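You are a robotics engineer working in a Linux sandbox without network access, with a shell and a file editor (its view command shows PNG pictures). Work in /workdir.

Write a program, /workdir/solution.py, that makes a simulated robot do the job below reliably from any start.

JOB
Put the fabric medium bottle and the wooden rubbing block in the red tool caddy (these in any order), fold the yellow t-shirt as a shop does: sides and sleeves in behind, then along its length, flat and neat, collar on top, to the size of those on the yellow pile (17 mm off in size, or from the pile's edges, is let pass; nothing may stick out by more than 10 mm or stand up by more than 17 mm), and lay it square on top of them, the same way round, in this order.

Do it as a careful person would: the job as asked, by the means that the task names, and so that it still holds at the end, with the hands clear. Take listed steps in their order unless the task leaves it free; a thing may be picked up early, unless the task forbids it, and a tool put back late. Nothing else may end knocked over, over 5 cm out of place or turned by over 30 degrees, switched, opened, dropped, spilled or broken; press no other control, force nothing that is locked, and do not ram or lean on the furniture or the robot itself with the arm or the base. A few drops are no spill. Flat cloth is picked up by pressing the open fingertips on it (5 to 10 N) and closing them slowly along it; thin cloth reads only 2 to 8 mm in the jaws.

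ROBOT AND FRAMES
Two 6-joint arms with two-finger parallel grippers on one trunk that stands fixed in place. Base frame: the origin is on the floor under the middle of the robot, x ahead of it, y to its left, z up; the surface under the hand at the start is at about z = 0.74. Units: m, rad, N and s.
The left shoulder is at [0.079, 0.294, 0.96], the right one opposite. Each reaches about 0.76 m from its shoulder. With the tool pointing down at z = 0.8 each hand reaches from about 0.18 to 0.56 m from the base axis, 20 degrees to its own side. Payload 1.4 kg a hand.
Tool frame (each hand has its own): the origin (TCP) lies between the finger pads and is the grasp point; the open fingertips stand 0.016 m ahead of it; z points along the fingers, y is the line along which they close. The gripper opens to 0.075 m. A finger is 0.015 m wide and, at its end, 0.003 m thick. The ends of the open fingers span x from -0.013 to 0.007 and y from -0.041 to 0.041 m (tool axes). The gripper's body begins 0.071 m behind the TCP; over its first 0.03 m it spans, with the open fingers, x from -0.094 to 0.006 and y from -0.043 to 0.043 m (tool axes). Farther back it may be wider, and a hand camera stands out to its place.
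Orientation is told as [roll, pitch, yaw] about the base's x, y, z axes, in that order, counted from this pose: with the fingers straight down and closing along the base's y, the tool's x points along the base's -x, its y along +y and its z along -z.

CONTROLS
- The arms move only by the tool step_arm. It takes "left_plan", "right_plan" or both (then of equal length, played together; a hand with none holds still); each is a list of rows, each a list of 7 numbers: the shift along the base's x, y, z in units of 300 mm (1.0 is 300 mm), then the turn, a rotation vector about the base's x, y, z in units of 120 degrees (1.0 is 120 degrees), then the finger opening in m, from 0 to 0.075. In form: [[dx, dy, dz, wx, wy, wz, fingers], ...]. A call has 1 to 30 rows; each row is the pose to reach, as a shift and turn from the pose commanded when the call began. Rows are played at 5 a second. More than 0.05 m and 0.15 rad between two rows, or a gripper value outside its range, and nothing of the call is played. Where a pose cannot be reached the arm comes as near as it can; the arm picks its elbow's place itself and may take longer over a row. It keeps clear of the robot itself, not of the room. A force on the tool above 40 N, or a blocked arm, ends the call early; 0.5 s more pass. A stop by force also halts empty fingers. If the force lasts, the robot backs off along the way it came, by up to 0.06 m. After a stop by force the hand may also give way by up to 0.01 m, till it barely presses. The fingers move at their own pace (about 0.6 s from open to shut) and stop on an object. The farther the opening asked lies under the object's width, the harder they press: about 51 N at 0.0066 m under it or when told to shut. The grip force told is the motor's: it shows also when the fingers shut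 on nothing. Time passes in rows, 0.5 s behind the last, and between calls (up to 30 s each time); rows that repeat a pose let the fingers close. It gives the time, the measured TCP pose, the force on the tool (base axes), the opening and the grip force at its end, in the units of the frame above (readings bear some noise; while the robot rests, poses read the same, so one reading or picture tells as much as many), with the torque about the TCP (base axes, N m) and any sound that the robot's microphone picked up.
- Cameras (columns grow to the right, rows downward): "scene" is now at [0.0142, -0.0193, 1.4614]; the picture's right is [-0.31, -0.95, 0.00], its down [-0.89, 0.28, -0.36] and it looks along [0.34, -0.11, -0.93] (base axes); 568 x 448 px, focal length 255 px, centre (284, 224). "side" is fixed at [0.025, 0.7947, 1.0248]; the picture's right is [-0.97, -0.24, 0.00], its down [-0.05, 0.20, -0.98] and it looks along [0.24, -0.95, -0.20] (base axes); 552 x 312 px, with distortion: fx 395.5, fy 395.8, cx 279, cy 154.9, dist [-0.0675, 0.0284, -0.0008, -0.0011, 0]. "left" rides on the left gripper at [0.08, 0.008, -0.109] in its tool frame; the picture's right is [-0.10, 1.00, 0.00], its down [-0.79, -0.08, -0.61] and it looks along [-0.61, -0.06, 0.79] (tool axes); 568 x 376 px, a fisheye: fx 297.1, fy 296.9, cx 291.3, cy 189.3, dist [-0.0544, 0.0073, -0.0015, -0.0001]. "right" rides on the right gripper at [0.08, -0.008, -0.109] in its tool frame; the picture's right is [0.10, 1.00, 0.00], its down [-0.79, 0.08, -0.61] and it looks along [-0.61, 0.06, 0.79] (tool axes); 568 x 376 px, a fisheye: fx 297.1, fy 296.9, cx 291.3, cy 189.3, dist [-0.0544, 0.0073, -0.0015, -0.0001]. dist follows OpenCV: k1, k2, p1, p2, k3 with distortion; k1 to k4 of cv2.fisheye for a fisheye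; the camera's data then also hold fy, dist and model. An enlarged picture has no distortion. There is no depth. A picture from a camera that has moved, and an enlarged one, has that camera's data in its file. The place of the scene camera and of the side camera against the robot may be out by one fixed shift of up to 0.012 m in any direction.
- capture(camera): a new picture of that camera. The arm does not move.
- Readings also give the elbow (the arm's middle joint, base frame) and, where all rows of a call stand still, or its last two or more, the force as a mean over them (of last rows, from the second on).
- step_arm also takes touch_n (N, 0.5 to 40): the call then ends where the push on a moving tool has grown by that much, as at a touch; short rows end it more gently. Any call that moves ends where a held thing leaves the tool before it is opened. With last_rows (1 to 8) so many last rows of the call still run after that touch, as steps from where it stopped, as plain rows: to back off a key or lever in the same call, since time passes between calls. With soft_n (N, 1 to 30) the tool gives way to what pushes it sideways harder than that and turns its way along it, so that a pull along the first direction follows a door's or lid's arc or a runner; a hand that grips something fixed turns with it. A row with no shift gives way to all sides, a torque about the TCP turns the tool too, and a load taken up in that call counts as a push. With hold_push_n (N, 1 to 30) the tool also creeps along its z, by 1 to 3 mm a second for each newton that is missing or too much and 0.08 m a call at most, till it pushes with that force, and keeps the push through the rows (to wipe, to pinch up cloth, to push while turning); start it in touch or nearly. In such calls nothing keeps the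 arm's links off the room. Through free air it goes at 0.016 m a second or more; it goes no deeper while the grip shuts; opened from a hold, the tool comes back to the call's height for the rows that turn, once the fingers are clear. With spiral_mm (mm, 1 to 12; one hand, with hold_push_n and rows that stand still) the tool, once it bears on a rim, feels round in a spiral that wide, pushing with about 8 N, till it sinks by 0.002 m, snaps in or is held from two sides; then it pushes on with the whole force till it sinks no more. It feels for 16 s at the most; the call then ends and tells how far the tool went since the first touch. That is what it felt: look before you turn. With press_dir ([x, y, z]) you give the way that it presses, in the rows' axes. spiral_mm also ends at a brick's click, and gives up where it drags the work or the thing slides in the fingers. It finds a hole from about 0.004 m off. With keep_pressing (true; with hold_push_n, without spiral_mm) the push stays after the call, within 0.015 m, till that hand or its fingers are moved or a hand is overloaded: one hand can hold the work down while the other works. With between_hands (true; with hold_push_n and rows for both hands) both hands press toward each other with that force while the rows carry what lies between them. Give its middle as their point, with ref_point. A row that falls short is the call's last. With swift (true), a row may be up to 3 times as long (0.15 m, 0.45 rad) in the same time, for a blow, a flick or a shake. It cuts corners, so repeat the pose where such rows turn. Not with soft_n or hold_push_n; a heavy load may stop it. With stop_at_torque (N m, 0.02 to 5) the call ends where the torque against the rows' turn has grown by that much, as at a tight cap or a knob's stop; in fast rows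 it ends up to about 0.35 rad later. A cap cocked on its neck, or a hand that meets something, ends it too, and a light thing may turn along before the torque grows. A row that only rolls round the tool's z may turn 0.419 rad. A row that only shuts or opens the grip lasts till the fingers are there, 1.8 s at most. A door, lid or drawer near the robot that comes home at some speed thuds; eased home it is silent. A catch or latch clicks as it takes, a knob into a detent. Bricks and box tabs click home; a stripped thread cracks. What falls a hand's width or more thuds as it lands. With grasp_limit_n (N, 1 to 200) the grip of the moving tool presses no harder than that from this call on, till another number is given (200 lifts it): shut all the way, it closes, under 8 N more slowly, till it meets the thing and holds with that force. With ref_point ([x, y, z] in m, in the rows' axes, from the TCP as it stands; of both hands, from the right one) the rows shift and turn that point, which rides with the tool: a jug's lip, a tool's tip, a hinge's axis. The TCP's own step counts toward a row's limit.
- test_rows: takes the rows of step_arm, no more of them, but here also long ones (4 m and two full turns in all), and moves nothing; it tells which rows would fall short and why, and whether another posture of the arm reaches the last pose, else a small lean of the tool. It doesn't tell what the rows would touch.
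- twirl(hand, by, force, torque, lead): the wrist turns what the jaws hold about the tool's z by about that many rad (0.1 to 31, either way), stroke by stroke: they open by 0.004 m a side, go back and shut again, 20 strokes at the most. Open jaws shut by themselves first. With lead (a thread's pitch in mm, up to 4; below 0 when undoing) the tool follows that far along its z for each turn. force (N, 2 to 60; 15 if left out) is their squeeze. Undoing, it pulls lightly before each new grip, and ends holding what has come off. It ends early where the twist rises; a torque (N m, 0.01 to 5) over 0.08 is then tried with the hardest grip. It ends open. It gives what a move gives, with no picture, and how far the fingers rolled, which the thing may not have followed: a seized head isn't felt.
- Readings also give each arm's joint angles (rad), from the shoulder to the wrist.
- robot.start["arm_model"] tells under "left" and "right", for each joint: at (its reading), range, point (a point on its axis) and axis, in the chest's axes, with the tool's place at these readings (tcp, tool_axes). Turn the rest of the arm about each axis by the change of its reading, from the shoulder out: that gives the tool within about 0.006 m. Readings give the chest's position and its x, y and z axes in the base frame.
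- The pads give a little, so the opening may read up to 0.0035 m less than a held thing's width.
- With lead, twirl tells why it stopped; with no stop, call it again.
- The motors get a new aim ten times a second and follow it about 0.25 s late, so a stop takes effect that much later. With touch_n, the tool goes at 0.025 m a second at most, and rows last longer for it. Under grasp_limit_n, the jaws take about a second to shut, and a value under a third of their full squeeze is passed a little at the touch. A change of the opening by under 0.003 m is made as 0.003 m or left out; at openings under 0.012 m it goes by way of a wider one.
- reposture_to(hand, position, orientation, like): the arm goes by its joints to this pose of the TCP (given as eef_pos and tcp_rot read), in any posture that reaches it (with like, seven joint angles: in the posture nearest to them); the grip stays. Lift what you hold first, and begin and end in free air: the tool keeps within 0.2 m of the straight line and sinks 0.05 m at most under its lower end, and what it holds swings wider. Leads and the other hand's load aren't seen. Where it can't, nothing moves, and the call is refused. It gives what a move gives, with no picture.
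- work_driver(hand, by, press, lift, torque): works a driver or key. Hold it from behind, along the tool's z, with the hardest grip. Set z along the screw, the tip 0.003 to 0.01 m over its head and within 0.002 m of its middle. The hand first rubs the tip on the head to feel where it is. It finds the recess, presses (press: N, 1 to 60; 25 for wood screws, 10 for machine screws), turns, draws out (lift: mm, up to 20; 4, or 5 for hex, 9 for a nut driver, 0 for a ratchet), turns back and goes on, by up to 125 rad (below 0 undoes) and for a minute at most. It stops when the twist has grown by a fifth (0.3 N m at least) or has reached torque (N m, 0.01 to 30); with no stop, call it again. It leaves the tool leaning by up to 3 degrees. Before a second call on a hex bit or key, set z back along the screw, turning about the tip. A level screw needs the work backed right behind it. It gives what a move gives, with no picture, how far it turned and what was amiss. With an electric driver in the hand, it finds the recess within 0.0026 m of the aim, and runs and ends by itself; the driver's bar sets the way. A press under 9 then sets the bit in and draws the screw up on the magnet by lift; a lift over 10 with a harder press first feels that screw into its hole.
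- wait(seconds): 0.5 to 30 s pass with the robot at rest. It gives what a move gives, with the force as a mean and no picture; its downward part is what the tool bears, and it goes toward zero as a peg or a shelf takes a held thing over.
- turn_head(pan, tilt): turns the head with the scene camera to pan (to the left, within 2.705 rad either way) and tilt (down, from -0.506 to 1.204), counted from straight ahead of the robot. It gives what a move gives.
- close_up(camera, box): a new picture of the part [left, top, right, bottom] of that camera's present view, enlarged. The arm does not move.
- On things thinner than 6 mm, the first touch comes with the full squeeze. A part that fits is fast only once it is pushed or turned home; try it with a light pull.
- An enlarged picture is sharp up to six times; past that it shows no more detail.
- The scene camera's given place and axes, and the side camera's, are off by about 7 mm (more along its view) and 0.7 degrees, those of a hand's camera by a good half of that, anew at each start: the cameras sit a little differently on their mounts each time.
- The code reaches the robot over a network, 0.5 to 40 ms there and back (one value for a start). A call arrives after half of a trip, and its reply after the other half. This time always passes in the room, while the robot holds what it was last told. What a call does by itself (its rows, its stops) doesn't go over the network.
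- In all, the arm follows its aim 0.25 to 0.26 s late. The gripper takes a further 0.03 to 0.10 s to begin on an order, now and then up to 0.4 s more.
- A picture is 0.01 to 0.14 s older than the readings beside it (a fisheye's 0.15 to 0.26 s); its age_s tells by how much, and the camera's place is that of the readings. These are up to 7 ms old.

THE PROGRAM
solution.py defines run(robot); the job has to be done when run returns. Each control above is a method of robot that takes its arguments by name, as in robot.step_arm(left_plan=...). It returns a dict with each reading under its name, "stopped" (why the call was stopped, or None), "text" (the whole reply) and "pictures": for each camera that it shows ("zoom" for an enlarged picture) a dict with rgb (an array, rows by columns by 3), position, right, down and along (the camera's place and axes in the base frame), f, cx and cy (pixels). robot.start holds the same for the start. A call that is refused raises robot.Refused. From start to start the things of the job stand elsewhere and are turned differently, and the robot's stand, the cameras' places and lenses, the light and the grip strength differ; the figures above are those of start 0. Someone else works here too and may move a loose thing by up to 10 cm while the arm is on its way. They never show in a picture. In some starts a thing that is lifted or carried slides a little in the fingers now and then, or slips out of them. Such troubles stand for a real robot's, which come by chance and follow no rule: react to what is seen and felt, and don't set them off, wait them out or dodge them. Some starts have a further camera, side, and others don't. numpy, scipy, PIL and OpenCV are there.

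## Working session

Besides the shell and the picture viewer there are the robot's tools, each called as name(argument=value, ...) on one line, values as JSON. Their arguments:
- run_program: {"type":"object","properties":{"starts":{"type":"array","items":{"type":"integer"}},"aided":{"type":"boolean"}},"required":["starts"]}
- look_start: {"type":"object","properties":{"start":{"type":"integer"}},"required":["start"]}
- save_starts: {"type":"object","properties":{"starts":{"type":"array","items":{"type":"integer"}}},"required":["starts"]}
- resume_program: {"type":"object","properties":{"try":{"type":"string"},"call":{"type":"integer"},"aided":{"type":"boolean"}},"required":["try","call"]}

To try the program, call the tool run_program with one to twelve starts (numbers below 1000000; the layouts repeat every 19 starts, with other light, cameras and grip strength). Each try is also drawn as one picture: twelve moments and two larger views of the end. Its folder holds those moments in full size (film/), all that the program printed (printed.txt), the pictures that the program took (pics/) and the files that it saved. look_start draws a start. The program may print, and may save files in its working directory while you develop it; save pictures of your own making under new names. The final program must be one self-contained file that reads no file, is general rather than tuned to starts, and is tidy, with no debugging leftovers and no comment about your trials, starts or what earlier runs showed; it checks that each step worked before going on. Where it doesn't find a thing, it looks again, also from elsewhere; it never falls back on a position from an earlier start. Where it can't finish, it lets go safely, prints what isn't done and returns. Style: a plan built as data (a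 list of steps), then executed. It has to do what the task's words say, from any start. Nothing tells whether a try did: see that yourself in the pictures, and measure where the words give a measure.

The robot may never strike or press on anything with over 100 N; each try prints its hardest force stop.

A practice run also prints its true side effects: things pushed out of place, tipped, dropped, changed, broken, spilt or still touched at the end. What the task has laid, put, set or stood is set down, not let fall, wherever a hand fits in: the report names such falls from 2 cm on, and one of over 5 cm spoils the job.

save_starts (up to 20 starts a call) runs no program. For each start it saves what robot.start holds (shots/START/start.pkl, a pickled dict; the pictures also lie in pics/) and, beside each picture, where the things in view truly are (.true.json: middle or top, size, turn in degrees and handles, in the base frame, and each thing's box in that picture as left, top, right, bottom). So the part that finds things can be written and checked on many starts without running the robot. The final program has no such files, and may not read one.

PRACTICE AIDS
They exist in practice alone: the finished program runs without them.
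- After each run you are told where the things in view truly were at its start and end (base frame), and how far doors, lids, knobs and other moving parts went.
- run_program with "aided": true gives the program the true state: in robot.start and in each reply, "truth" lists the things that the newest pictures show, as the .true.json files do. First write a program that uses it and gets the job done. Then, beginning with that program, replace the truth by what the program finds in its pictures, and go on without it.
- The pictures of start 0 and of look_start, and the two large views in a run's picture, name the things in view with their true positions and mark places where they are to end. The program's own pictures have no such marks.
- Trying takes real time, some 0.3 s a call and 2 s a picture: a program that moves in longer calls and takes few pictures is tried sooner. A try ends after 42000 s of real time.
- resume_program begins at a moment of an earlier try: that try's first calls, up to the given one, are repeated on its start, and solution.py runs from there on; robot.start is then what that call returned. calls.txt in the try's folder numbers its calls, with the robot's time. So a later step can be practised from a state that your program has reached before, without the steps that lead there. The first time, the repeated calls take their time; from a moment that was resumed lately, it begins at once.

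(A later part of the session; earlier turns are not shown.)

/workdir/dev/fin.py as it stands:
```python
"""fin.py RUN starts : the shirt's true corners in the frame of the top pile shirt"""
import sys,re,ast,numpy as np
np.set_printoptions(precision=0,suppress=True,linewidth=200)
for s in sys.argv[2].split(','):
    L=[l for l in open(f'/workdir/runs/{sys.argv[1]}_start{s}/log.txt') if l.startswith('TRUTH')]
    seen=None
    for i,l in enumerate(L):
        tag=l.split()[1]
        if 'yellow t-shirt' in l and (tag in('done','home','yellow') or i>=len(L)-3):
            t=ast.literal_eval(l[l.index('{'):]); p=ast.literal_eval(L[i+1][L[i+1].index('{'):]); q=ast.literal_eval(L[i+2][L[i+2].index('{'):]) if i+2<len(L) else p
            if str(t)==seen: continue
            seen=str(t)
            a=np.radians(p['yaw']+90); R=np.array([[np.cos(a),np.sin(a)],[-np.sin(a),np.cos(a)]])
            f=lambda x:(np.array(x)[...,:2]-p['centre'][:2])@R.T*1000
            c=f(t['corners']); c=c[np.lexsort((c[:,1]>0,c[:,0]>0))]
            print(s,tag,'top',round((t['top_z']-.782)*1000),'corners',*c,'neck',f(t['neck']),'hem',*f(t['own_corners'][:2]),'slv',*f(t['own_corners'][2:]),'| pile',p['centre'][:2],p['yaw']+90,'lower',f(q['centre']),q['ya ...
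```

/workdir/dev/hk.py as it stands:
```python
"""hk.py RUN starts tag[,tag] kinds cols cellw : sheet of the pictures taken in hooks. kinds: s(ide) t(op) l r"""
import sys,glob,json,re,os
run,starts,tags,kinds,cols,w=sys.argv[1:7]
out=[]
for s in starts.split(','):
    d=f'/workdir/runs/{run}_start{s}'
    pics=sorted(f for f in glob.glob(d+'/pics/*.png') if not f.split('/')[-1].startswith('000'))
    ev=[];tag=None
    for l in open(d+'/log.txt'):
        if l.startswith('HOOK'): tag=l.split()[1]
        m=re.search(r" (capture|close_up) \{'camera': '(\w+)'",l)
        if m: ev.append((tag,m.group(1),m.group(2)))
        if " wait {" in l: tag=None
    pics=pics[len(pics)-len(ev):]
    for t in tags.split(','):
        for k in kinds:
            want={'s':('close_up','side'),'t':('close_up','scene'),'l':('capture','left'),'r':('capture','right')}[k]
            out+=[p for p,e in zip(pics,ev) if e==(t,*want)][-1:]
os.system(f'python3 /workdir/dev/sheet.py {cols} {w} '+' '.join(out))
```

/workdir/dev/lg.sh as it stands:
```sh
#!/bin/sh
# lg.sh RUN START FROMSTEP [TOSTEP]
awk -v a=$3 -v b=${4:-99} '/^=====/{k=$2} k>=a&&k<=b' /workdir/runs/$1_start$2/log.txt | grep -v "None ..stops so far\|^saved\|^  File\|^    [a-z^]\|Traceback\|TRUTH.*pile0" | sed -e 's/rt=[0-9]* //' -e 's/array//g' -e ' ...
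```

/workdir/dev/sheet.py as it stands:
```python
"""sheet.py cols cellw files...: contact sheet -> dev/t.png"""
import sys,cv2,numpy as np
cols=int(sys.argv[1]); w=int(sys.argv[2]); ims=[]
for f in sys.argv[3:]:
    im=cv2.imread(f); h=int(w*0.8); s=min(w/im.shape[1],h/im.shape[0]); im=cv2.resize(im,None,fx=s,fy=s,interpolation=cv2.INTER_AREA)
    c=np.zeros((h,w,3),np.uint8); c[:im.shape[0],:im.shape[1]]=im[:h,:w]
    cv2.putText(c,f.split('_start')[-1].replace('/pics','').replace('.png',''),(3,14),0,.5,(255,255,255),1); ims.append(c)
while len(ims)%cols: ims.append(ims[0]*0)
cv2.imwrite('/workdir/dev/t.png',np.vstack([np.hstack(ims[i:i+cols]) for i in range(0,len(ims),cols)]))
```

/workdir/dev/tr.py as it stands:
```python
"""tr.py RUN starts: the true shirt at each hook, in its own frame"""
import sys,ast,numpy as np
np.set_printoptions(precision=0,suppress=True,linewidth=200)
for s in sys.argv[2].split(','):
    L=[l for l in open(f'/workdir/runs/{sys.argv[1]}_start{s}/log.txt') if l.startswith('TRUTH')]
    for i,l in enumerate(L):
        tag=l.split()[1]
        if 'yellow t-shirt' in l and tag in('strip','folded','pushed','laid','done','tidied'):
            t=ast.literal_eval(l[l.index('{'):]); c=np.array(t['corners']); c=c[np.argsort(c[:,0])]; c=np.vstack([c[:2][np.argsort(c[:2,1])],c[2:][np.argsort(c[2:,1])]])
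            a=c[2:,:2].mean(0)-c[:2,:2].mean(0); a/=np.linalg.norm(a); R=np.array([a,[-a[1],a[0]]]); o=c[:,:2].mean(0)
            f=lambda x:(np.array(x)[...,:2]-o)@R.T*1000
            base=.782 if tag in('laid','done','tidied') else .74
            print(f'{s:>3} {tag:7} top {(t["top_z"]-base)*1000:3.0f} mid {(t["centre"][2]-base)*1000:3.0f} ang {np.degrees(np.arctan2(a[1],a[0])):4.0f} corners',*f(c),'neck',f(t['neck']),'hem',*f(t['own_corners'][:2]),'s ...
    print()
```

```bash
cd /workdir; grep "TRUTH" runs/035_start10/log.txt | cut -c1-900 | tail -22 | head -9
```

```text
TRUTH done pile0 {'centre': [0.36, -0.081, 0.75], 'yaw': -94.0, 'tilt': 0}
TRUTH (last seen) yellow t-shirt {'centre': [0.335, -0.089, 0.793], 'corners': [[0.235, -0.006, 0.791], [0.242, -0.164, 0.794], [0.433, -0.189, 0.784], [0.44, 0.002, 0.784]], 'top_z': 0.82, 'own_corners': [[0.443, -0.063, 0.795], [0.442, -0.132, 0.791], [0.391, -0.055, 0.791], [0.391, -0.113, 0.793]], 'lies_open': 0.28, 'neck': [0.438, -0.081, 0.793]}
TRUTH (last seen) pile {'centre': [0.35, -0.081, 0.771], 'yaw': -92.0, 'tilt': 0}
TRUTH (last seen) pile0 {'centre': [0.36, -0.081, 0.75], 'yaw': -94.0, 'tilt': 0}
TRUTH home yellow t-shirt {'centre': [0.315, -0.378, 0.792], 'corners': [[0.216, -0.446, 0.794], [0.404, -0.486, 0.784], [0.428, -0.297, 0.784], [0.224, -0.286, 0.791]], 'top_z': 0.82, 'own_corners': [[0.426, -0.362, 0.796], [0.418, -0.431, 0.791], [0.374, -0.349, 0.791], [0.368, -0.407, 0.793]], 'lies_open': 0.27, 'neck': [0.419, -0.378, 0.792]}
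TRUTH home pile {'centre': [0.33, -0.372, 0.771], 'yaw': -97.0, 'tilt': 0}
TRUTH home pile0 {'centre': [0.34, -0.378, 0.75], 'yaw': -99.0, 'tilt': 0}
TRUTH home yellow t-shirt {'centre': [0.299, -0.541, 0.792], 'corners': [[0.196, -0.603, 0.794], [0.382, -0.655, 0.784], [0.416, -0.467, 0.784], [0.213, -0.444, 0.791]], 'top_z': 0.82, 'own_corners': [[0.411, -0.532, 0.796], [0.399, -0.601, 0.791], [0.36, -0.516, 0.791], [0.351, -0.573, 0.793]], 'lies_open': 0.28, 'neck': [0.403, -0.548, 0.792]}
TRUTH home pile {'centre': [0.315, -0.536, 0.771], 'yaw': -100.0, 'tilt': 0}
```

```bash
cd /workdir; python3 dev/tr.py 034 10,18,12,9,2,4 | cut -c1-170; python3 dev/fin.py 034 10,18,12,9,2,4 | grep done | cut -c1-200; grep -n "TUCKING =\|^DRAWING\|FOLD_FROM_COLLAR,\|^FOLD_PINCH" dev/src_034/f_fold.py
```

```text
 10 strip   top  27 mid   8 ang   -5 corners [-210.  -83.] [-209.   83.] [216. -83.] [203.  83.] neck [214.  -4.] hem [-213.   43.] [-208.   -3.] slv [134.  82.] [125. -3
 10 folded  top  41 mid  15 ang  -10 corners [-102.  -77.] [-109.   77.] [111. -83.] [100.  83.] neck [106.  -4.] hem [ 5. 58.] [15.  7.] slv [37. 76.] [ 32. -35.]
 10 pushed  top  40 mid  14 ang   -4 corners [-99. -77.] [-110.   77.] [110. -82.] [99. 82.] neck [105.  -3.] hem [ 5. 58.] [16.  7.] slv [37. 76.] [ 33. -35.]
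 10 laid    top  38 mid   7 ang    1 corners [-98. -80.] [-86.  80.] [ 97. -82.] [88. 82.] neck [83. -6.] hem [57. 61.] [70.  6.] slv [35. 73.] [ 25. -37.]
 10 laid    top  38 mid   7 ang    6 corners [-100.  -80.] [-85.  80.] [ 97. -82.] [87. 82.] neck [84. -6.] hem [57. 62.] [71.  6.] slv [35. 72.] [ 25. -38.]
 10 laid    top  38 mid   8 ang    7 corners [-99. -80.] [-85.  80.] [ 98. -82.] [86. 82.] neck [84. -6.] hem [57. 61.] [71.  5.] slv [35. 72.] [ 25. -38.]

 18 strip   top  24 mid   7 ang   -3 corners [-220.  -85.] [-211.   85.] [224. -70.] [207.  70.] neck [209. -18.] hem [-210.   29.] [-223.  -20.] slv [111.  86.] [120. -3
 18 folded  top  37 mid  13 ang   -4 corners [-87. -82.] [-101.   82.] [ 94. -97.] [95. 97.] neck [102. -17.] hem [24. 48.] [ 15. -36.] slv [38. 71.] [ 53. -31.]
 18 pushed  top  37 mid  13 ang    0 corners [-86. -82.] [-101.   82.] [ 93. -97.] [94. 97.] neck [102. -18.] hem [24. 48.] [ 16. -36.] slv [39. 71.] [ 53. -31.]
 18 laid    top  34 mid   9 ang    3 corners [-95. -84.] [-87.  84.] [ 92. -99.] [89. 99.] neck [100. -19.] hem [95. 42.] [102. -61.] slv [40. 66.] [ 51. -35.]
 18 laid    top  33 mid  10 ang    1 corners [-95. -84.] [-90.  84.] [  96. -101.] [ 89. 101.] neck [100. -12.] hem [93. 48.] [108. -60.] slv [36. 69.] [ 50. -31.]
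 18 laid    top  33 mid  10 ang    0 corners [-94. -84.] [-92.  84.] [ 100. -103.] [ 87. 103.] neck [ 99. -11.] hem [92. 49.] [108. -60.] slv [35. 70.] [ 50. -30.]
 18 done    top  31 mid  10 ang   -1 corners [-99. -79.] [-101.   79.] [ 109. -103.] [ 91. 103.] neck [106. -11.] hem [97. 49.] [117. -60.] slv [40. 69.] [ 57. -31.]

 12 strip   top  24 mid   7 ang   -3 corners [-213.  -81.] [-212.   81.] [219. -79.] [205.  79.] neck [216.  -8.] hem [-214.   28.] [-212.    8.] slv [132.  90.] [132. -4
 12 folded  top  47 mid  17 ang   -0 corners [-92. -78.] [-107.   78.] [104. -94.] [95. 94.] neck [108. -13.] hem [-17.  37.] [22. -2.] slv [42. 67.] [ 41. -37.]
 12 pushed  top  46 mid  16 ang   -2 corners [-95. -79.] [-107.   79.] [106. -94.] [97. 94.] neck [109. -13.] hem [-18.  37.] [21. -2.] slv [44. 68.] [ 42. -36.]
 12 laid    top  37 mid  11 ang   -3 corners [-90. -83.] [-95.  83.] [ 95. -98.] [89. 98.] neck [101. -11.] hem [80. 50.] [ 92. -36.] slv [55. 68.] [ 39. -33.]
 12 laid    top  37 mid  11 ang   -5 corners [-89. -83.] [-97.  83.] [ 97. -98.] [89. 98.] neck [102. -11.] hem [81. 50.] [ 93. -37.] slv [56. 68.] [ 39. -34.]
 12 laid    top  36 mid  11 ang   -3 corners [-89. -83.] [-96.  83.] [ 97. -98.] [89. 98.] neck [103. -10.] hem [81. 51.] [ 93. -37.] slv [56. 68.] [ 39. -33.]
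 12 done    top  34 mid  11 ang   -3 corners [-92. -82.] [-106.   82.] [103. -98.] [94. 98.] neck [108. -11.] hem [85. 50.] [ 98. -37.] slv [60. 68.] [ 45. -34.]

  9 strip   top  28 mid   8 ang   -4 corners [-198.  -86.] [-208.   86.] [214. -80.] [192.  80.] neck [209. -10.] hem [-208.   36.] [-207.  -22.] slv [118.  87.] [130. -5
  9 folded  top  39 mid  14 ang   -9 corners [-102.  -77.] [-107.   77.] [112. -85.] [96. 85.] neck [111. -16.] hem [-5. 55.] [-12. -23.] slv [29. 78.] [ 37. -59.]
  9 pushed  top  39 mid  14 ang    0 corners [-103.  -78.] [-108.   78.] [113. -85.] [98. 85.] neck [113. -16.] hem [-5. 54.] [-13. -22.] slv [29. 78.] [ 39. -57.]
  9 laid    top  40 mid  11 ang    0 corners [-103.  -84.] [-92.  84.] [103. -84.] [92. 84.] neck [ 98. -17.] hem [68. 56.] [ 67. -36.] slv [32. 76.] [ 30. -57.]
  9 laid    top  39 mid  11 ang    0 corners [-104.  -83.] [-94.  83.] [105. -84.] [92. 84.] neck [102. -16.] hem [67. 57.] [ 68. -36.] slv [30. 76.] [ 30. -57.]
  9 laid    top  39 mid  11 ang    0 corners [-101.  -84.] [-93.  83.] [102. -87.] [93. 86.] neck [105. -12.] hem [68. 58.] [ 70. -34.] slv [31. 78.] [ 33. -56.]
  9 done    top  31 mid  11 ang    2 corners [-109.  -78.] [-107.   78.] [113. -84.] [103.  84.] neck [112. -15.] hem [77. 57.] [ 77. -35.] slv [42. 77.] [ 40. -56.]

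  2 strip   top  25 mid   7 ang   -6 corners [-212.  -82.] [-200.   82.] [209. -91.] [203.  91.] neck [219.  -2.] hem [-199.    9.] [-209.  -34.] slv [122.  60.] [148. -6
  2 folded  top  38 mid  14 ang   -7 corners [-91. -86.] [-102.   86.] [ 95. -96.] [98. 96.] neck [107.  -7.] hem [ 6. 34.] [ -4. -21.] slv [20. 51.] [ 60. -42.]
  2 pushed  top  38 mid  14 ang   -2 corners [-91. -88.] [-105.   88.] [ 96. -93.] [101.  93.] neck [104.  -3.] hem [ 4. 36.] [ -4. -18.] slv [18. 52.] [ 60. -39.]
  2 laid    top  38 mid  11 ang   -8 corners [-86. -86.] [-92.  86.] [ 85. -93.] [93. 93.] neck [93.  8.] hem [98. 27.] [102. -29.] slv [33. 45.] [ 53. -33.]
  2 laid    top  38 mid  11 ang   -3 corners [-94. -85.] [-98.  85.] [ 95. -92.] [98. 92.] neck [86.  2.] hem [97. 20.] [ 97. -40.] slv [26. 40.] [ 45. -38.]
  2 laid    top  39 mid  12 ang   -1 corners [-93. -84.] [-100.   84.] [ 96. -93.] [97. 93.] neck [85.  3.] hem [96. 20.] [ 97. -39.] slv [24. 39.] [ 44. -38.]

  4 strip   top  24 mid   7 ang   -4 corners [-215.  -82.] [-206.   82.] [227. -71.] [194.  71.] neck [209. -19.] hem [-206.   39.] [-214.   -4.] slv [120.  86.] [121. -5
  4 folded  top  40 mid  15 ang  -10 corners [-103.  -75.] [-108.   75.] [112. -82.] [99. 82.] neck [110. -12.] hem [23. 48.] [21. -1.] slv [24. 85.] [ 29. -57.]
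  4 pushed  top  39 mid  14 ang   -3 corners [-102.  -75.] [-108.   75.] [110. -81.] [100.  81.] neck [109. -12.] hem [24. 50.] [23.  1.] slv [25. 87.] [ 30. -56.]
  4 laid    top  39 mid  11 ang   -7 corners [-98. -79.] [-97.  79.] [103. -83.] [92. 83.] neck [ 99. -13.] hem [74. 47.] [84. -8.] slv [22. 86.] [ 23. -59.]
  4 laid    top  45 mid  20 ang   -4 corners [-96. -79.] [-96.  79.] [103. -83.] [90. 83.] neck [100. -14.] hem [71. 45.] [82. -9.] slv [19. 84.] [ 22. -60.]
  4 laid    top  42 mid  16 ang   -2 corners [-96. -80.] [-96.  80.] [103. -82.] [89. 82.] neck [101. -13.] hem [71. 46.] [83. -8.] slv [19. 84.] [ 22. -61.]

18 done top 31 corners [-113.  -86.] [-121.   72.] [  95. -102.] [ 71. 103.] neck [ 90. -10.] hem [79. 49.] [102. -59.] slv [21. 67.] [ 42. -32.] | pile [0.354, -0.071] -3.0 lower [10. -0.] -3.0
12 done top 34 corners [-103.  -82.] [-114.   83.] [  92. -101.] [86. 95.] neck [ 98. -14.] hem [76. 48.] [ 87. -40.] slv [52. 66.] [ 34. -36.] | pile [0.361, -0.083] -2.0 lower [ 14. -16.] -3.0
9 done top 31 corners [-108.  -85.] [-119.   71.] [114. -73.] [90. 94.] neck [107.  -4.] hem [67. 65.] [ 74. -27.] slv [30. 82.] [ 39. -51.] | pile [0.365, -0.077] -3.0 lower [10. -0.] -2.0
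258:FOLD_FROM_COLLAR, PINCH_ASIDE = 0.222, 0.055
263:TUCKING = [(0.005, 0.035), (0.06, 0.115), (0.135, 0.162), (0.06, 0.152), (-0.1, 0.15), (-0.14, 0.1), (-0.165, 0.04), (-0.19, 0.016)]
282:    held = pinch_across(job, -FOLD_FROM_COLLAR, outline, FOUR_PLIES)
284:    ways = {hand: [held_pose(hand, job.shirt.at((u - FOLD_FROM_COLLAR, held[hand][1] + 0.002 * side)), CLOTH_Z + height)
362:FOLD_PINCH, DRAG_TILT = 0.026, 15
364:DRAWING = [(0.14, 0.04), (0.04, 0.034), (0.005, 0.018)]
```

```bash
cd /workdir; python3 dev/hk.py 035 10,18 strip,top,folded,over,done s 5 380
```

```text
(no output)
```

View /workdir/dev/t.png

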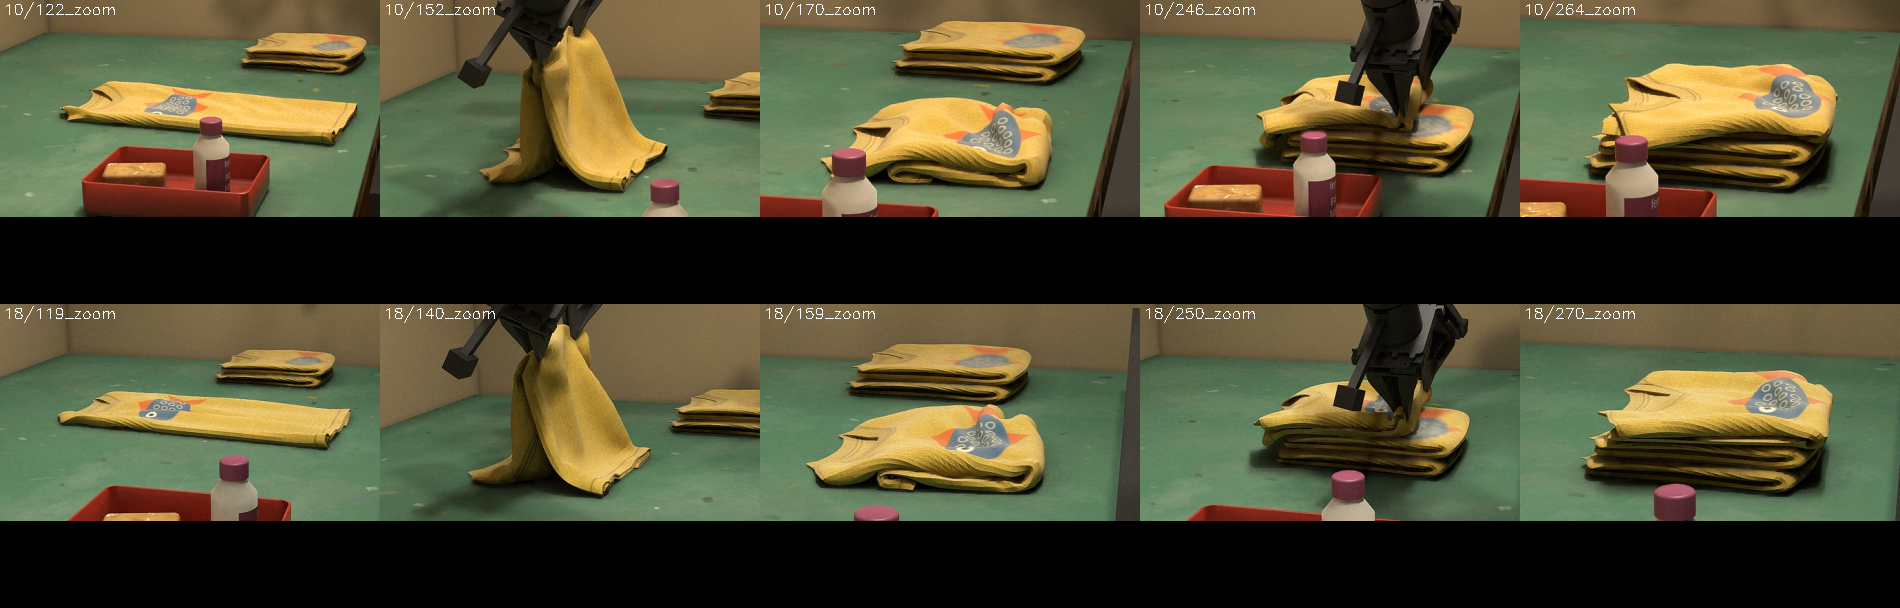

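```bash
cd /workdir; cat dev/an70.py; cat dev/an72.py; python3 dev/an70.py 035 10,2,12
```

```text
import sys; sys.path[:0]=['/workdir/dev','/workdir']
from om import *
run=sys.argv[1]; ims=[]
for s in sys.argv[2].split(','):
    P=pics(run,s)
    fs=[p for p,e in P if e[0]=='9' and e[3:]==('close_up','scene')]
    pre=[p for p,e in P if e[0]=='7' and e[3:]==('close_up','scene')][-1]
    import pickle
    d=pickle.load(open(f'/workdir/runs/{run}_start{s}/state8.pkl','rb'))
    x,y=d['pile'].origin; a,b=d['shirt'].at((-.115,0))
    ims.append(ortho(pre,(a-.17,a+.17,b-.15,b+.15),.755,.001,s+' packet'))
    for k in (1,2,3,4,-1):
        ims.append(ortho(fs[k],(x-.14,x+.2,y-.15,y+.15),.79,.001,f'{s} {k}'))
sheet([i[:339,:299] for i in ims],6)
import sys,pickle,ast,time; sys.path[:0]=['/workdir/dev','/workdir']
from om import *
import main as M
np.set_printoptions(precision=0,suppress=True,linewidth=190)
HALF=np.array([(0.4295,0.086),*HALF_SHIRT[-4:]])-(SHIRT_LENGTH,0)
COLLAR=trace(np.vstack([HALF*[1,-1],HALF[-2::-1]]),0.0)
def match(view,guess,z,reach=0.04):
    edges=chart(view,box_round(guess.origin,0.14),z)
    tree=cKDTree(edges[:,[0,1,3,4]]*[1,1,0.006,0.006]); best=guess
    for step,turn in ((reach/10,6),(0.001,2)):
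        n=10 if turn==6 else 4
        shifts=step*np.stack(np.meshgrid(*[np.arange(-n,n+1)]*2),-1).reshape(-1,2); found=[]
        for a in best.angle+turn*np.arange(-2,3):
            o=Frame(best.origin,a).place(COLLAR[::3])[:,[0,1,3,4]]*[1,1,0.006,0.006]
            c=np.minimum(tree.query(o+np.pad(shifts,((0,0),(0,2)))[:,None],distance_upper_bound=0.006)[0],0.006).mean(1)
            found.append((c.min(),a,best.origin+shifts[c.argmin()]))
        c,a,o=min(found,key=lambda f:f[0]); best=Frame(o,a)
    return best,c
ims=[]
for run,starts in (('035',(10,2,4,18,12)),):
  for s in starts:
    d=pickle.load(open(f'/workdir/runs/{run}_start{s}/state8.pkl','rb'))
    job=M.Job.__new__(M.Job); job.__dict__.update(d)
    P=pics(run,s); fs=[p for p,e in P if e[0]=='9' and e[3:]==('close_up','scene')]
    T=[ast.literal_eval(l[l.index('{'):]) for l in open(f'/workdir/runs/{run}_start{s}/log.txt') if l.startswith(('TRUTH over yellow','TRUTH laid yellow'))]
    for k,t,short,z in ((2,T[1],.05,.765),(4,T[2],.03,.778),(5,None,.015,.786),(6,T[3],0,.79)):
        view=job.scene_view(load(fs[k])); g=job.pile.shifted((.112+short,0)); t0=time.time()
        f,c=match(view,g,z)
        print(s,k,'fit',job.pile.local(f.at((-.016,0)))*1000,round(f.angle-job.pile.angle),'cost',round(c*1000,1),'true',t and (job.pile.local(t['neck'][:2])*1000,t['neck'][2]),round(time.time()-t0,2))
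        im=np.ascontiguousarray(load(fs[k])['rgb']).copy()
        o=f.place(COLLAR); o[:,2]=z; px=view.project(o[:,:3])
        for p in px: cv2.circle(im,tuple(p.astype(int)),1,(255,0,0),-1)
        c0=view.project(raised(g.origin,z)).astype(int); im=np.pad(im,((200,200),(200,200),(0,0)))
        ims.append(np.ascontiguousarray(im[c0[1]+100:c0[1]+340,c0[0]:c0[0]+400]))
sheet(ims,4)
```

View /workdir/dev/t.png

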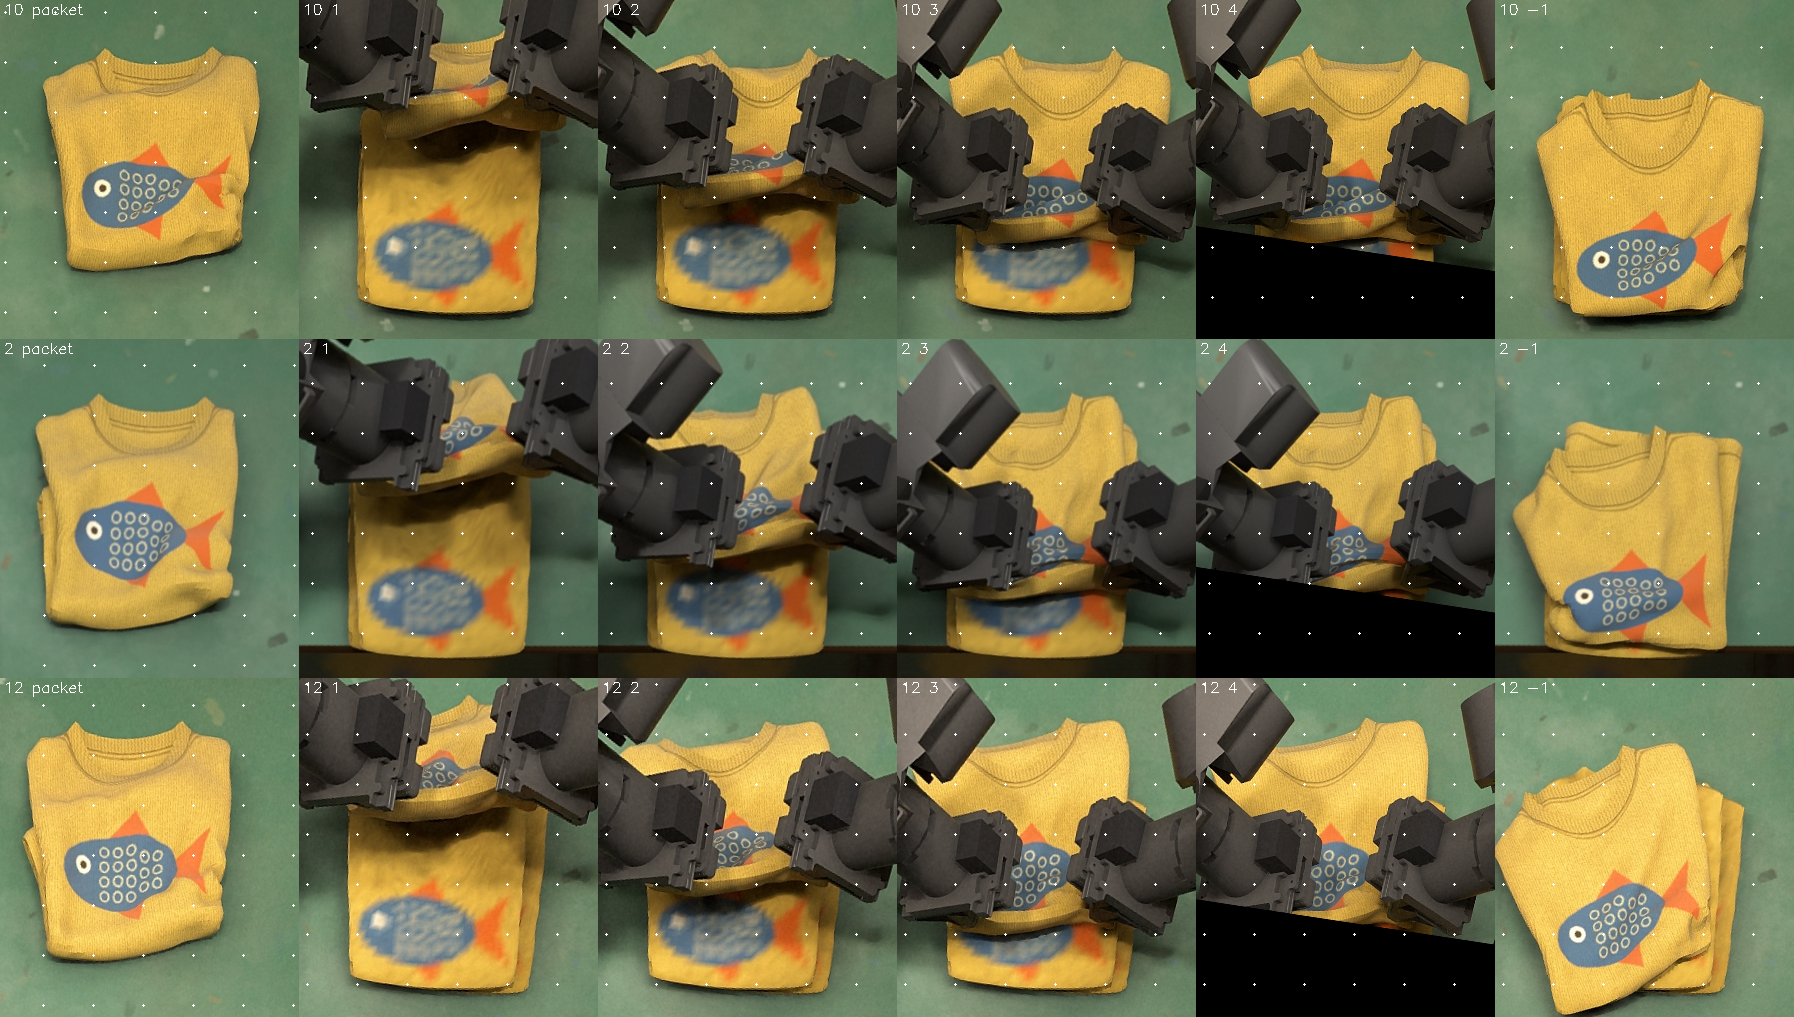

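```bash
cd /workdir; cat dev/om.py; W=170 dev/lg.sh 035 7 2 | head -40; cat runs/035_start7/printed.txt; cat dev/dry.py; cat dev/dry_stubs.py
```

```text
"""om.py RUN starts pattern(function name in log of close_up) nth box z cell cols: ortho views of the scene close-ups taken by a function in a step"""
import sys,glob,re; sys.path.insert(0,'/workdir/dev'); sys.path.insert(0,'/workdir')
from cam import load
from main import *
def pics(run,s):
    d=f'/workdir/runs/{run}_start{s}'
    ps=sorted(f for f in glob.glob(d+'/pics/*.png') if not f.split('/')[-1].startswith('000'))
    ev=[];tag=None;step=None
    for l in open(d+'/log.txt'):
        if l.startswith('====='): step=l.split()[1]
        if l.startswith('HOOK'): tag=l.split()[1]
        m=re.search(r"rt=\d+ (\S*) (capture|close_up) \{'camera': '(\w+)'",l)
        if m: ev.append((step,tag,*m.groups()))
        if " wait {" in l: tag=None
    return list(zip(ps[len(ps)-len(ev):],ev))
def ortho(f,box,z,cell,label=''):
    p=load(f); v=View(p)
    g=np.stack(np.meshgrid(np.arange(box[1],box[0],-cell),np.arange(box[3],box[2],-cell),indexing='ij'),-1)
    px=(v.project(raised(g,z))-.5).astype(np.float32)
    im=cv2.remap(np.ascontiguousarray(p['rgb']),px[...,0],px[...,1],cv2.INTER_LINEAR)
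    for x in np.arange(np.ceil(box[0]*20)/20,box[1],.05):
        for y in np.arange(np.ceil(box[2]*20)/20,box[3],.05): cv2.circle(im,(int((box[3]-y)/cell),int((box[1]-x)/cell)),1,(255,255,255),-1)
    cv2.putText(im,label,(3,14),0,.5,(255,255,255),1)
    return im
def sheet(ims,cols):
    ims=ims+[ims[0]*0]*(-len(ims)%cols)
    cv2.imwrite('/workdir/dev/t.png',np.vstack([np.hstack(ims[i:i+cols]) for i in range(0,len(ims),cols)])[...,::-1])
if __name__=='__main__':
    run,starts,keys,box,z,cell,cols=sys.argv[1:8]; ims=[]
    for s in starts.split(','):
        P=pics(run,s)
        for key in keys.split(','):   # step number (its first close-up) or hook tag
            f=[p for p,e in P if e[3:]==('close_up','scene') and (e[0]==key and e[1] is None or e[1]==key)]
            if f: ims.append(ortho(f[0],eval(box),float(z),float(cell),f'{s}:{key}'))
    sheet(ims,int(cols))
===== 2 put the block in the caddy
#41 look<look_for close_up
 > find_caddy Frame(origin=([0.449 , 0.1882]), angle=0.0)
 > look_for Frame(origin=([0.4848, 0.0162]), angle=38.04703903198242)
#43 t=47.6 move<hover_over n=12 L p=[0.4935 0.0233 0.8292] e=[3 3 4] lean=[37 17 -3] F=[-8.7, 6.6, -0.9] w=0.0639 g=0.0
#44 sight<left_hand_view capture
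 > register (([ 4.6, 6.7, 5.6, 0.9, -1. , 0.2]), 586)
 > hover_over Frame(origin=([0.4872, 0.0152]), angle=38.65980529785156)
#46 t=48.9 move<pick_up n=1 L p=[0.493 0.0184 0.834 ] e=[ 0 -2 4] lean=[38 17 -3] F=[-9.5, 8.0, -0.5] w=0.0639 g=0.1
#48 t=49.8 move<pick_up n=2 L p=[0.4917 0.0238 0.7979] e=[-2 4 4] lean=[39 18 -2] F=[-1.8, 1.1, 3.4] w=0.0639 g=0.0
#49 t=50.6 settle<pick_up n=1 L p=[0.4967 0.0184 0.7963] e=[2 1 3] lean=[38 19 -3] F=[-9.4, 7.2, 0.7] w=0.0639 g=0.0
#50 t=51.3 settle<pick_up n=1 L p=[0.491 0.0221 0.7915] e=[-1 3 -2] lean=[38 18 -2] F=[8.8, -6.9, -1.8] w=0.0639 g=0.0
#51 t=53.4 pick_up<put_in_caddy n=4 L p=[0.4922 0.0209 0.7577] e=[0 2 4] lean=[39 18 -3] F=[-0.2, 0.5, 3.0] w=0.0639 g=0.0
#52 t=55.0 grip<pick_up n=1 L p=[0.4927 0.0197 0.7561] e=[1 1 2] lean=[39 18 -3] F=[-9.1, 7.5, 0.1] w=0.0417 g=31.6
#54 t=56.9 move<pick_up n=3 L p=[0.4938 0.0202 0.8295] e=[0 0 0] lean=[39 18 -3] F=[0.3, 0.0, -0.2] w=0.0128 g=0.1
 ! stopped in row 3 (left hand): the held thing left the tool; the commanded pose is now the measured one ['stopped in row 3 (left hand): the held thing left the tool; th
#55 t=58.0 grip<set_down_and_clear n=1 L p=[0.4958 0.0196 0.8317] e=[ 2 -1 2] lean=[39 19 -3] F=[-11.1, 6.9, -0.4] w=0.0563 g=0.0
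#57 t=61.5 move<park n=14 L p=[0.3774 0.4224 1.1187] e=[-3 2 -1] lean=[18 59 0] F=[-0.4, -1.1, -2.4] w=0.0452 g=0.0
#58 t=62.2 park<set_down_and_clear reposture_to {'hand': 'left', 'position': [0.36785256132720606, 0.41787669042924164, 1.1315250265956625], 'orientation': [-2.7755575615
#59 look<look_for close_up
 > find_caddy Frame(origin=([0.449 , 0.1882]), angle=0.0)
#60 look<look_for close_up
 > find_caddy Frame(origin=([0.448 , 0.1872]), angle=0.0)
 > look_for Frame(origin=([ 0.4866, -0.0025]), angle=47.60256576538086)
 ~~~~~~^^^^^^^^^^^
 ~~~~~^^^^^^^^^^^^^^^^^^^
main.Trouble: the block is out of reach

#61 t=64.7 grip n=1 L p=[0.3781 0.4202 1.1182] e=[-2 0 -2] lean=[16 59 0] F=[2.8, -0.1, 3.5] w=0.0303 g=0.0
#61 t=64.7 grip n=1 R p=[ 0.4184 -0.4207 1.2787] e=[-2 -1 -1] lean=[-15 80 0] F=[0.7, -0.5, 0.5] w=0.0299 g=0.0
#63 t=66.1 move<park n=4 L p=[0.3751 0.4184 1.1157] e=[-5 -2 -4] lean=[16 58 0] F=[2.8, 1.8, 3.1] w=0.0452 g=0.1
#63 t=66.1 move<park n=4 R p=[ 0.4179 -0.4188 1.2715] e=[-2 1 -9] lean=[-15 77 0] F=[3.0, -1.2, 4.8] w=0.0451 g=0.1
#64 t=66.9 park reposture_to {'hand': 'left', 'position': [0.36785256132720606, 0.4178766904292417, 1.1315250265956625], 'orientation': [-2.7755575615628914e-17, -1.04719
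#65 t=67.6 park reposture_to {'hand': 'right', 'position': [0.41148625161532754, -0.4055566793462583, 1.2734814489158028], 'orientation': [1.942890293094024e-16, -1.39626
#66 look close_up
TRUTH yellow t-shirt {'centre': [0.524, -0.19, 0.742], 'corners': [[0.293, -0.023, 0.742], [0.293, -0.356, 0.742], [0.639, -0.442, 0.743], [0.639, 0.062, 0.743]], 'top_z'
TRUTH pile {'centre': [0.44, -0.583, 0.771], 'yaw': -94.0, 'tilt': 0}
FAILED at 2 Trouble('the block is out of reach')
"""kinematic dry run of the cloth steps with vision stubbed"""
import sys,pickle,time; sys.path[:0]=['/workdir/dev','/workdir']
import numpy as np, main as M
from main import *
np.set_printoptions(precision=3,suppress=True,linewidth=190)
XY=[(.193,-.14),(.243,-.19),(.293,-.29),(.193,-.19),(.343,-.14),(.193,-.19),(.243,-.14),(.293,-.19),(.293,-.24),(.343,-.19),(.243,-.19),(.243,-.24),(.193,-.24),(.343,-.14),(.293,-.29),(.243,-.24),(.293,-.14),(.193,-.24),(.193,-.09)]
P=[(.338,-.506,10),(.424,-.567,-5),(.425,-.682,3),(.321,-.572,14),(.444,-.469,-2),(.379,-.571,-4),(.395,-.537,-5),(.44,-.583,-4),(.416,-.618,8),(.498,-.587,1),(.368,-.542,-5),(.406,-.611,10),(.345,-.611,5),(.501,-.533,5),(.483,-.669,-10),(.394,-.614,-16),(.391,-.537,-1),(.324,-.644,5),(.404,-.485,-1)]
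LAY={k:XY[k]+P[k] for k in range(19)}; LAY[98]=(.343,-.24,.51,-.64,8); LAY[99]=(.293,-.29,.49,-.69,-12)
V='-v' in sys.argv; Q='-q' in sys.argv
class Mock:
    class Refused(Exception): pass
    def __init__(s):
        s.start=pickle.load(open('/workdir/shots/0/start.pkl','rb')); s.st=dict(s.start,stopped=None,text=''); s.t=0; s.reset()
    def reset(s): s.stat=dict(slackL=9,slackR=9,gap=9,room=9,turn=0)
    def pose(s,h):
        turn=Rotation.from_euler('xyz',s.st[h+'_tcp_rot']).as_matrix()@FINGERS_DOWN
        return np.array(s.st[h+'_eef_pos'])+turn@TCP_TO_TIP,turn
    def test_rows(s,**k): return {'text':'every row is in reach'}
    def reposture_to(s,hand,position,orientation,like):
        s.st[hand+'_eef_pos']=np.array(position); s.st[hand+'_tcp_rot']=np.array(orientation); s.cmd.pop(hand,None); return dict(s.st)
    cmd={}
    def step_arm(s,**kw):
        hs=[h for h in HANDS if h+'_plan' in kw]; base={h:(np.array(s.st[h+'_eef_pos'])-s.cmd.pop(h,0)*UP,Rotation.from_euler('xyz',s.st[h+'_tcp_rot'])) for h in hs}
        n=len(kw[hs[0]+'_plan'])
        for i in range(n):
            for h in hs:
                r=kw[h+'_plan'][i]; p=base[h][0]+np.array(r[:3])*.3; R=Rotation.from_rotvec(np.array(r[3:6])*np.radians(120))*base[h][1]
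                prev=np.array(kw[h+'_plan'][i-1]) if i else np.zeros(7)
                assert np.linalg.norm(np.array(r[:3])-prev[:3])*.3<.05,(h,i)
                turn=(R*Rotation.from_euler('xyz',s.st[h+'_tcp_rot']).inv()).magnitude(); assert turn<.15,turn
                s.st[h+'_eef_pos']=p; s.st[h+'_tcp_rot']=R.as_euler('xyz'); s.st[h+'_width']=max(r[6],.003); s.st[h+'_wrist_force']=[0,0,12]
                if 'hold_push_n' in kw: s.st[h+'_eef_pos']=p+((job.pile_top+.003 if action.__name__ in('fetch_pile',) else .7475)-s.pose(h)[0][2])*UP; s.cmd[h]=.006
            sh={h:arm_shape(h,s.pose(h)[0],s.pose(h)[1][None]) for h in HANDS}
            gap=(np.linalg.norm(sh['left'][0][0][:,None]-sh['right'][0][0],axis=2)-ARM_ROOM-ARM_ROOM[:,None]).min()
            room=min((np.linalg.norm((q:=sh[h][0][0][-len(PART_ROOM):])-np.clip(q,lo,hi),axis=1)-PART_ROOM).min() for h in HANDS for nm,(lo,hi) in [*job.arms.obstacles.items(),('p',PLATFORM)] if nm!='pile')
            for k,v in dict(slackL=sh['left'][1][0],slackR=sh['right'][1][0],gap=gap,room=room).items(): s.stat[k]=min(s.stat[k],round(float(v),3))
            if V and (i%3==2 or i==n-1 or min(sh[h][1][0] for h in hs)<.005):
                job.arms.reading=s.st; print('   ',*[f"{h[0]} {job.arms.measured(h).tip} {job.arms.measured(h).lean.round()} {s.st[h+'_width']:.3f}" for h in hs],round(gap,3),round(room,3),[round(float(sh[h][1][0]),3) for h in hs])
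        s.t+=n*.2+.5; return dict(s.st)
M.print=lambda *a:None
exec(open('/workdir/dev/dry_stubs.py').read())
for k in [int(a) for a in sys.argv[1:] if a[0]!='-'] or LAY:
    x0,yc,px,py,pa=LAY[k]; m=Mock(); job=Job(m); job.arms.park(rise=0)
    job.shirt=Frame(np.array([x0,yc]),0.); job.table_edge=x0-.045; job.pile_home=Frame(np.array([px,py]),pa); job.set_pile(job.pile_home,PILE_Z)
    job.arms.obstacles['wall']=((-1,-2,0),(2,yc-.542,2)); job.avoid('caddy',np.array([x0+.155,yc+.385])+CORNERS*CADDY_SIZE,.78)
    job.avoid('bottle',np.array([x0+.105,yc+.393])+CORNERS*.024,.844)
    job.sight=lambda *a:None; job.hook=lambda *a:None
    print('==',k,LAY[k])
    for name,action,*a in PLAN[3:]:
        m.reset(); t0=m.t; c0=time.process_time()
        if V: print(name)
        try: action(job,*a)
        except Trouble as e: print('  TROUBLE',name,e); break
        st=m.stat
        if not Q or min(st['slackL'],st['slackR'])<.012 or st['gap']<-.005 or st['room']<-.003:
            print(f'  {action.__name__:15s} t={m.t-t0:.0f} cpu={time.process_time()-c0:.1f}',m.stat,*([job.pile.origin,round(job.pile.angle)] if 'pile' in action.__name__ else [job.arms.aim[h].tip for h in HANDS]+[job.arms.aim[h].lean.round() for h in HANDS] if 'take' in action.__name__ else []))
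E0=np.zeros((0,5))
M.locate_shirt=lambda job,g,o:(g,None); M.see_pile=lambda job,near:Frame(near,job.pile.angle if np.allclose(near,job.pile.origin) else job.shirt.angle)
def ms(job): job.marks=np.array([(0,0),(-.174,.017)]); return .184,E0
def mp(job): job.packet_length=.23; job.packet_edges=E0
M.measure_strip=ms; M.measure_packet=mp; M.near_end=lambda job:E0; M.pile_view=lambda job:None; M.fit_outline=lambda *a,**k:None
M.find_collar=lambda view,g,z:g.origin
M.see_print=lambda job,near,z:(job.pile,None)
Job.look=lambda job,box:None
```

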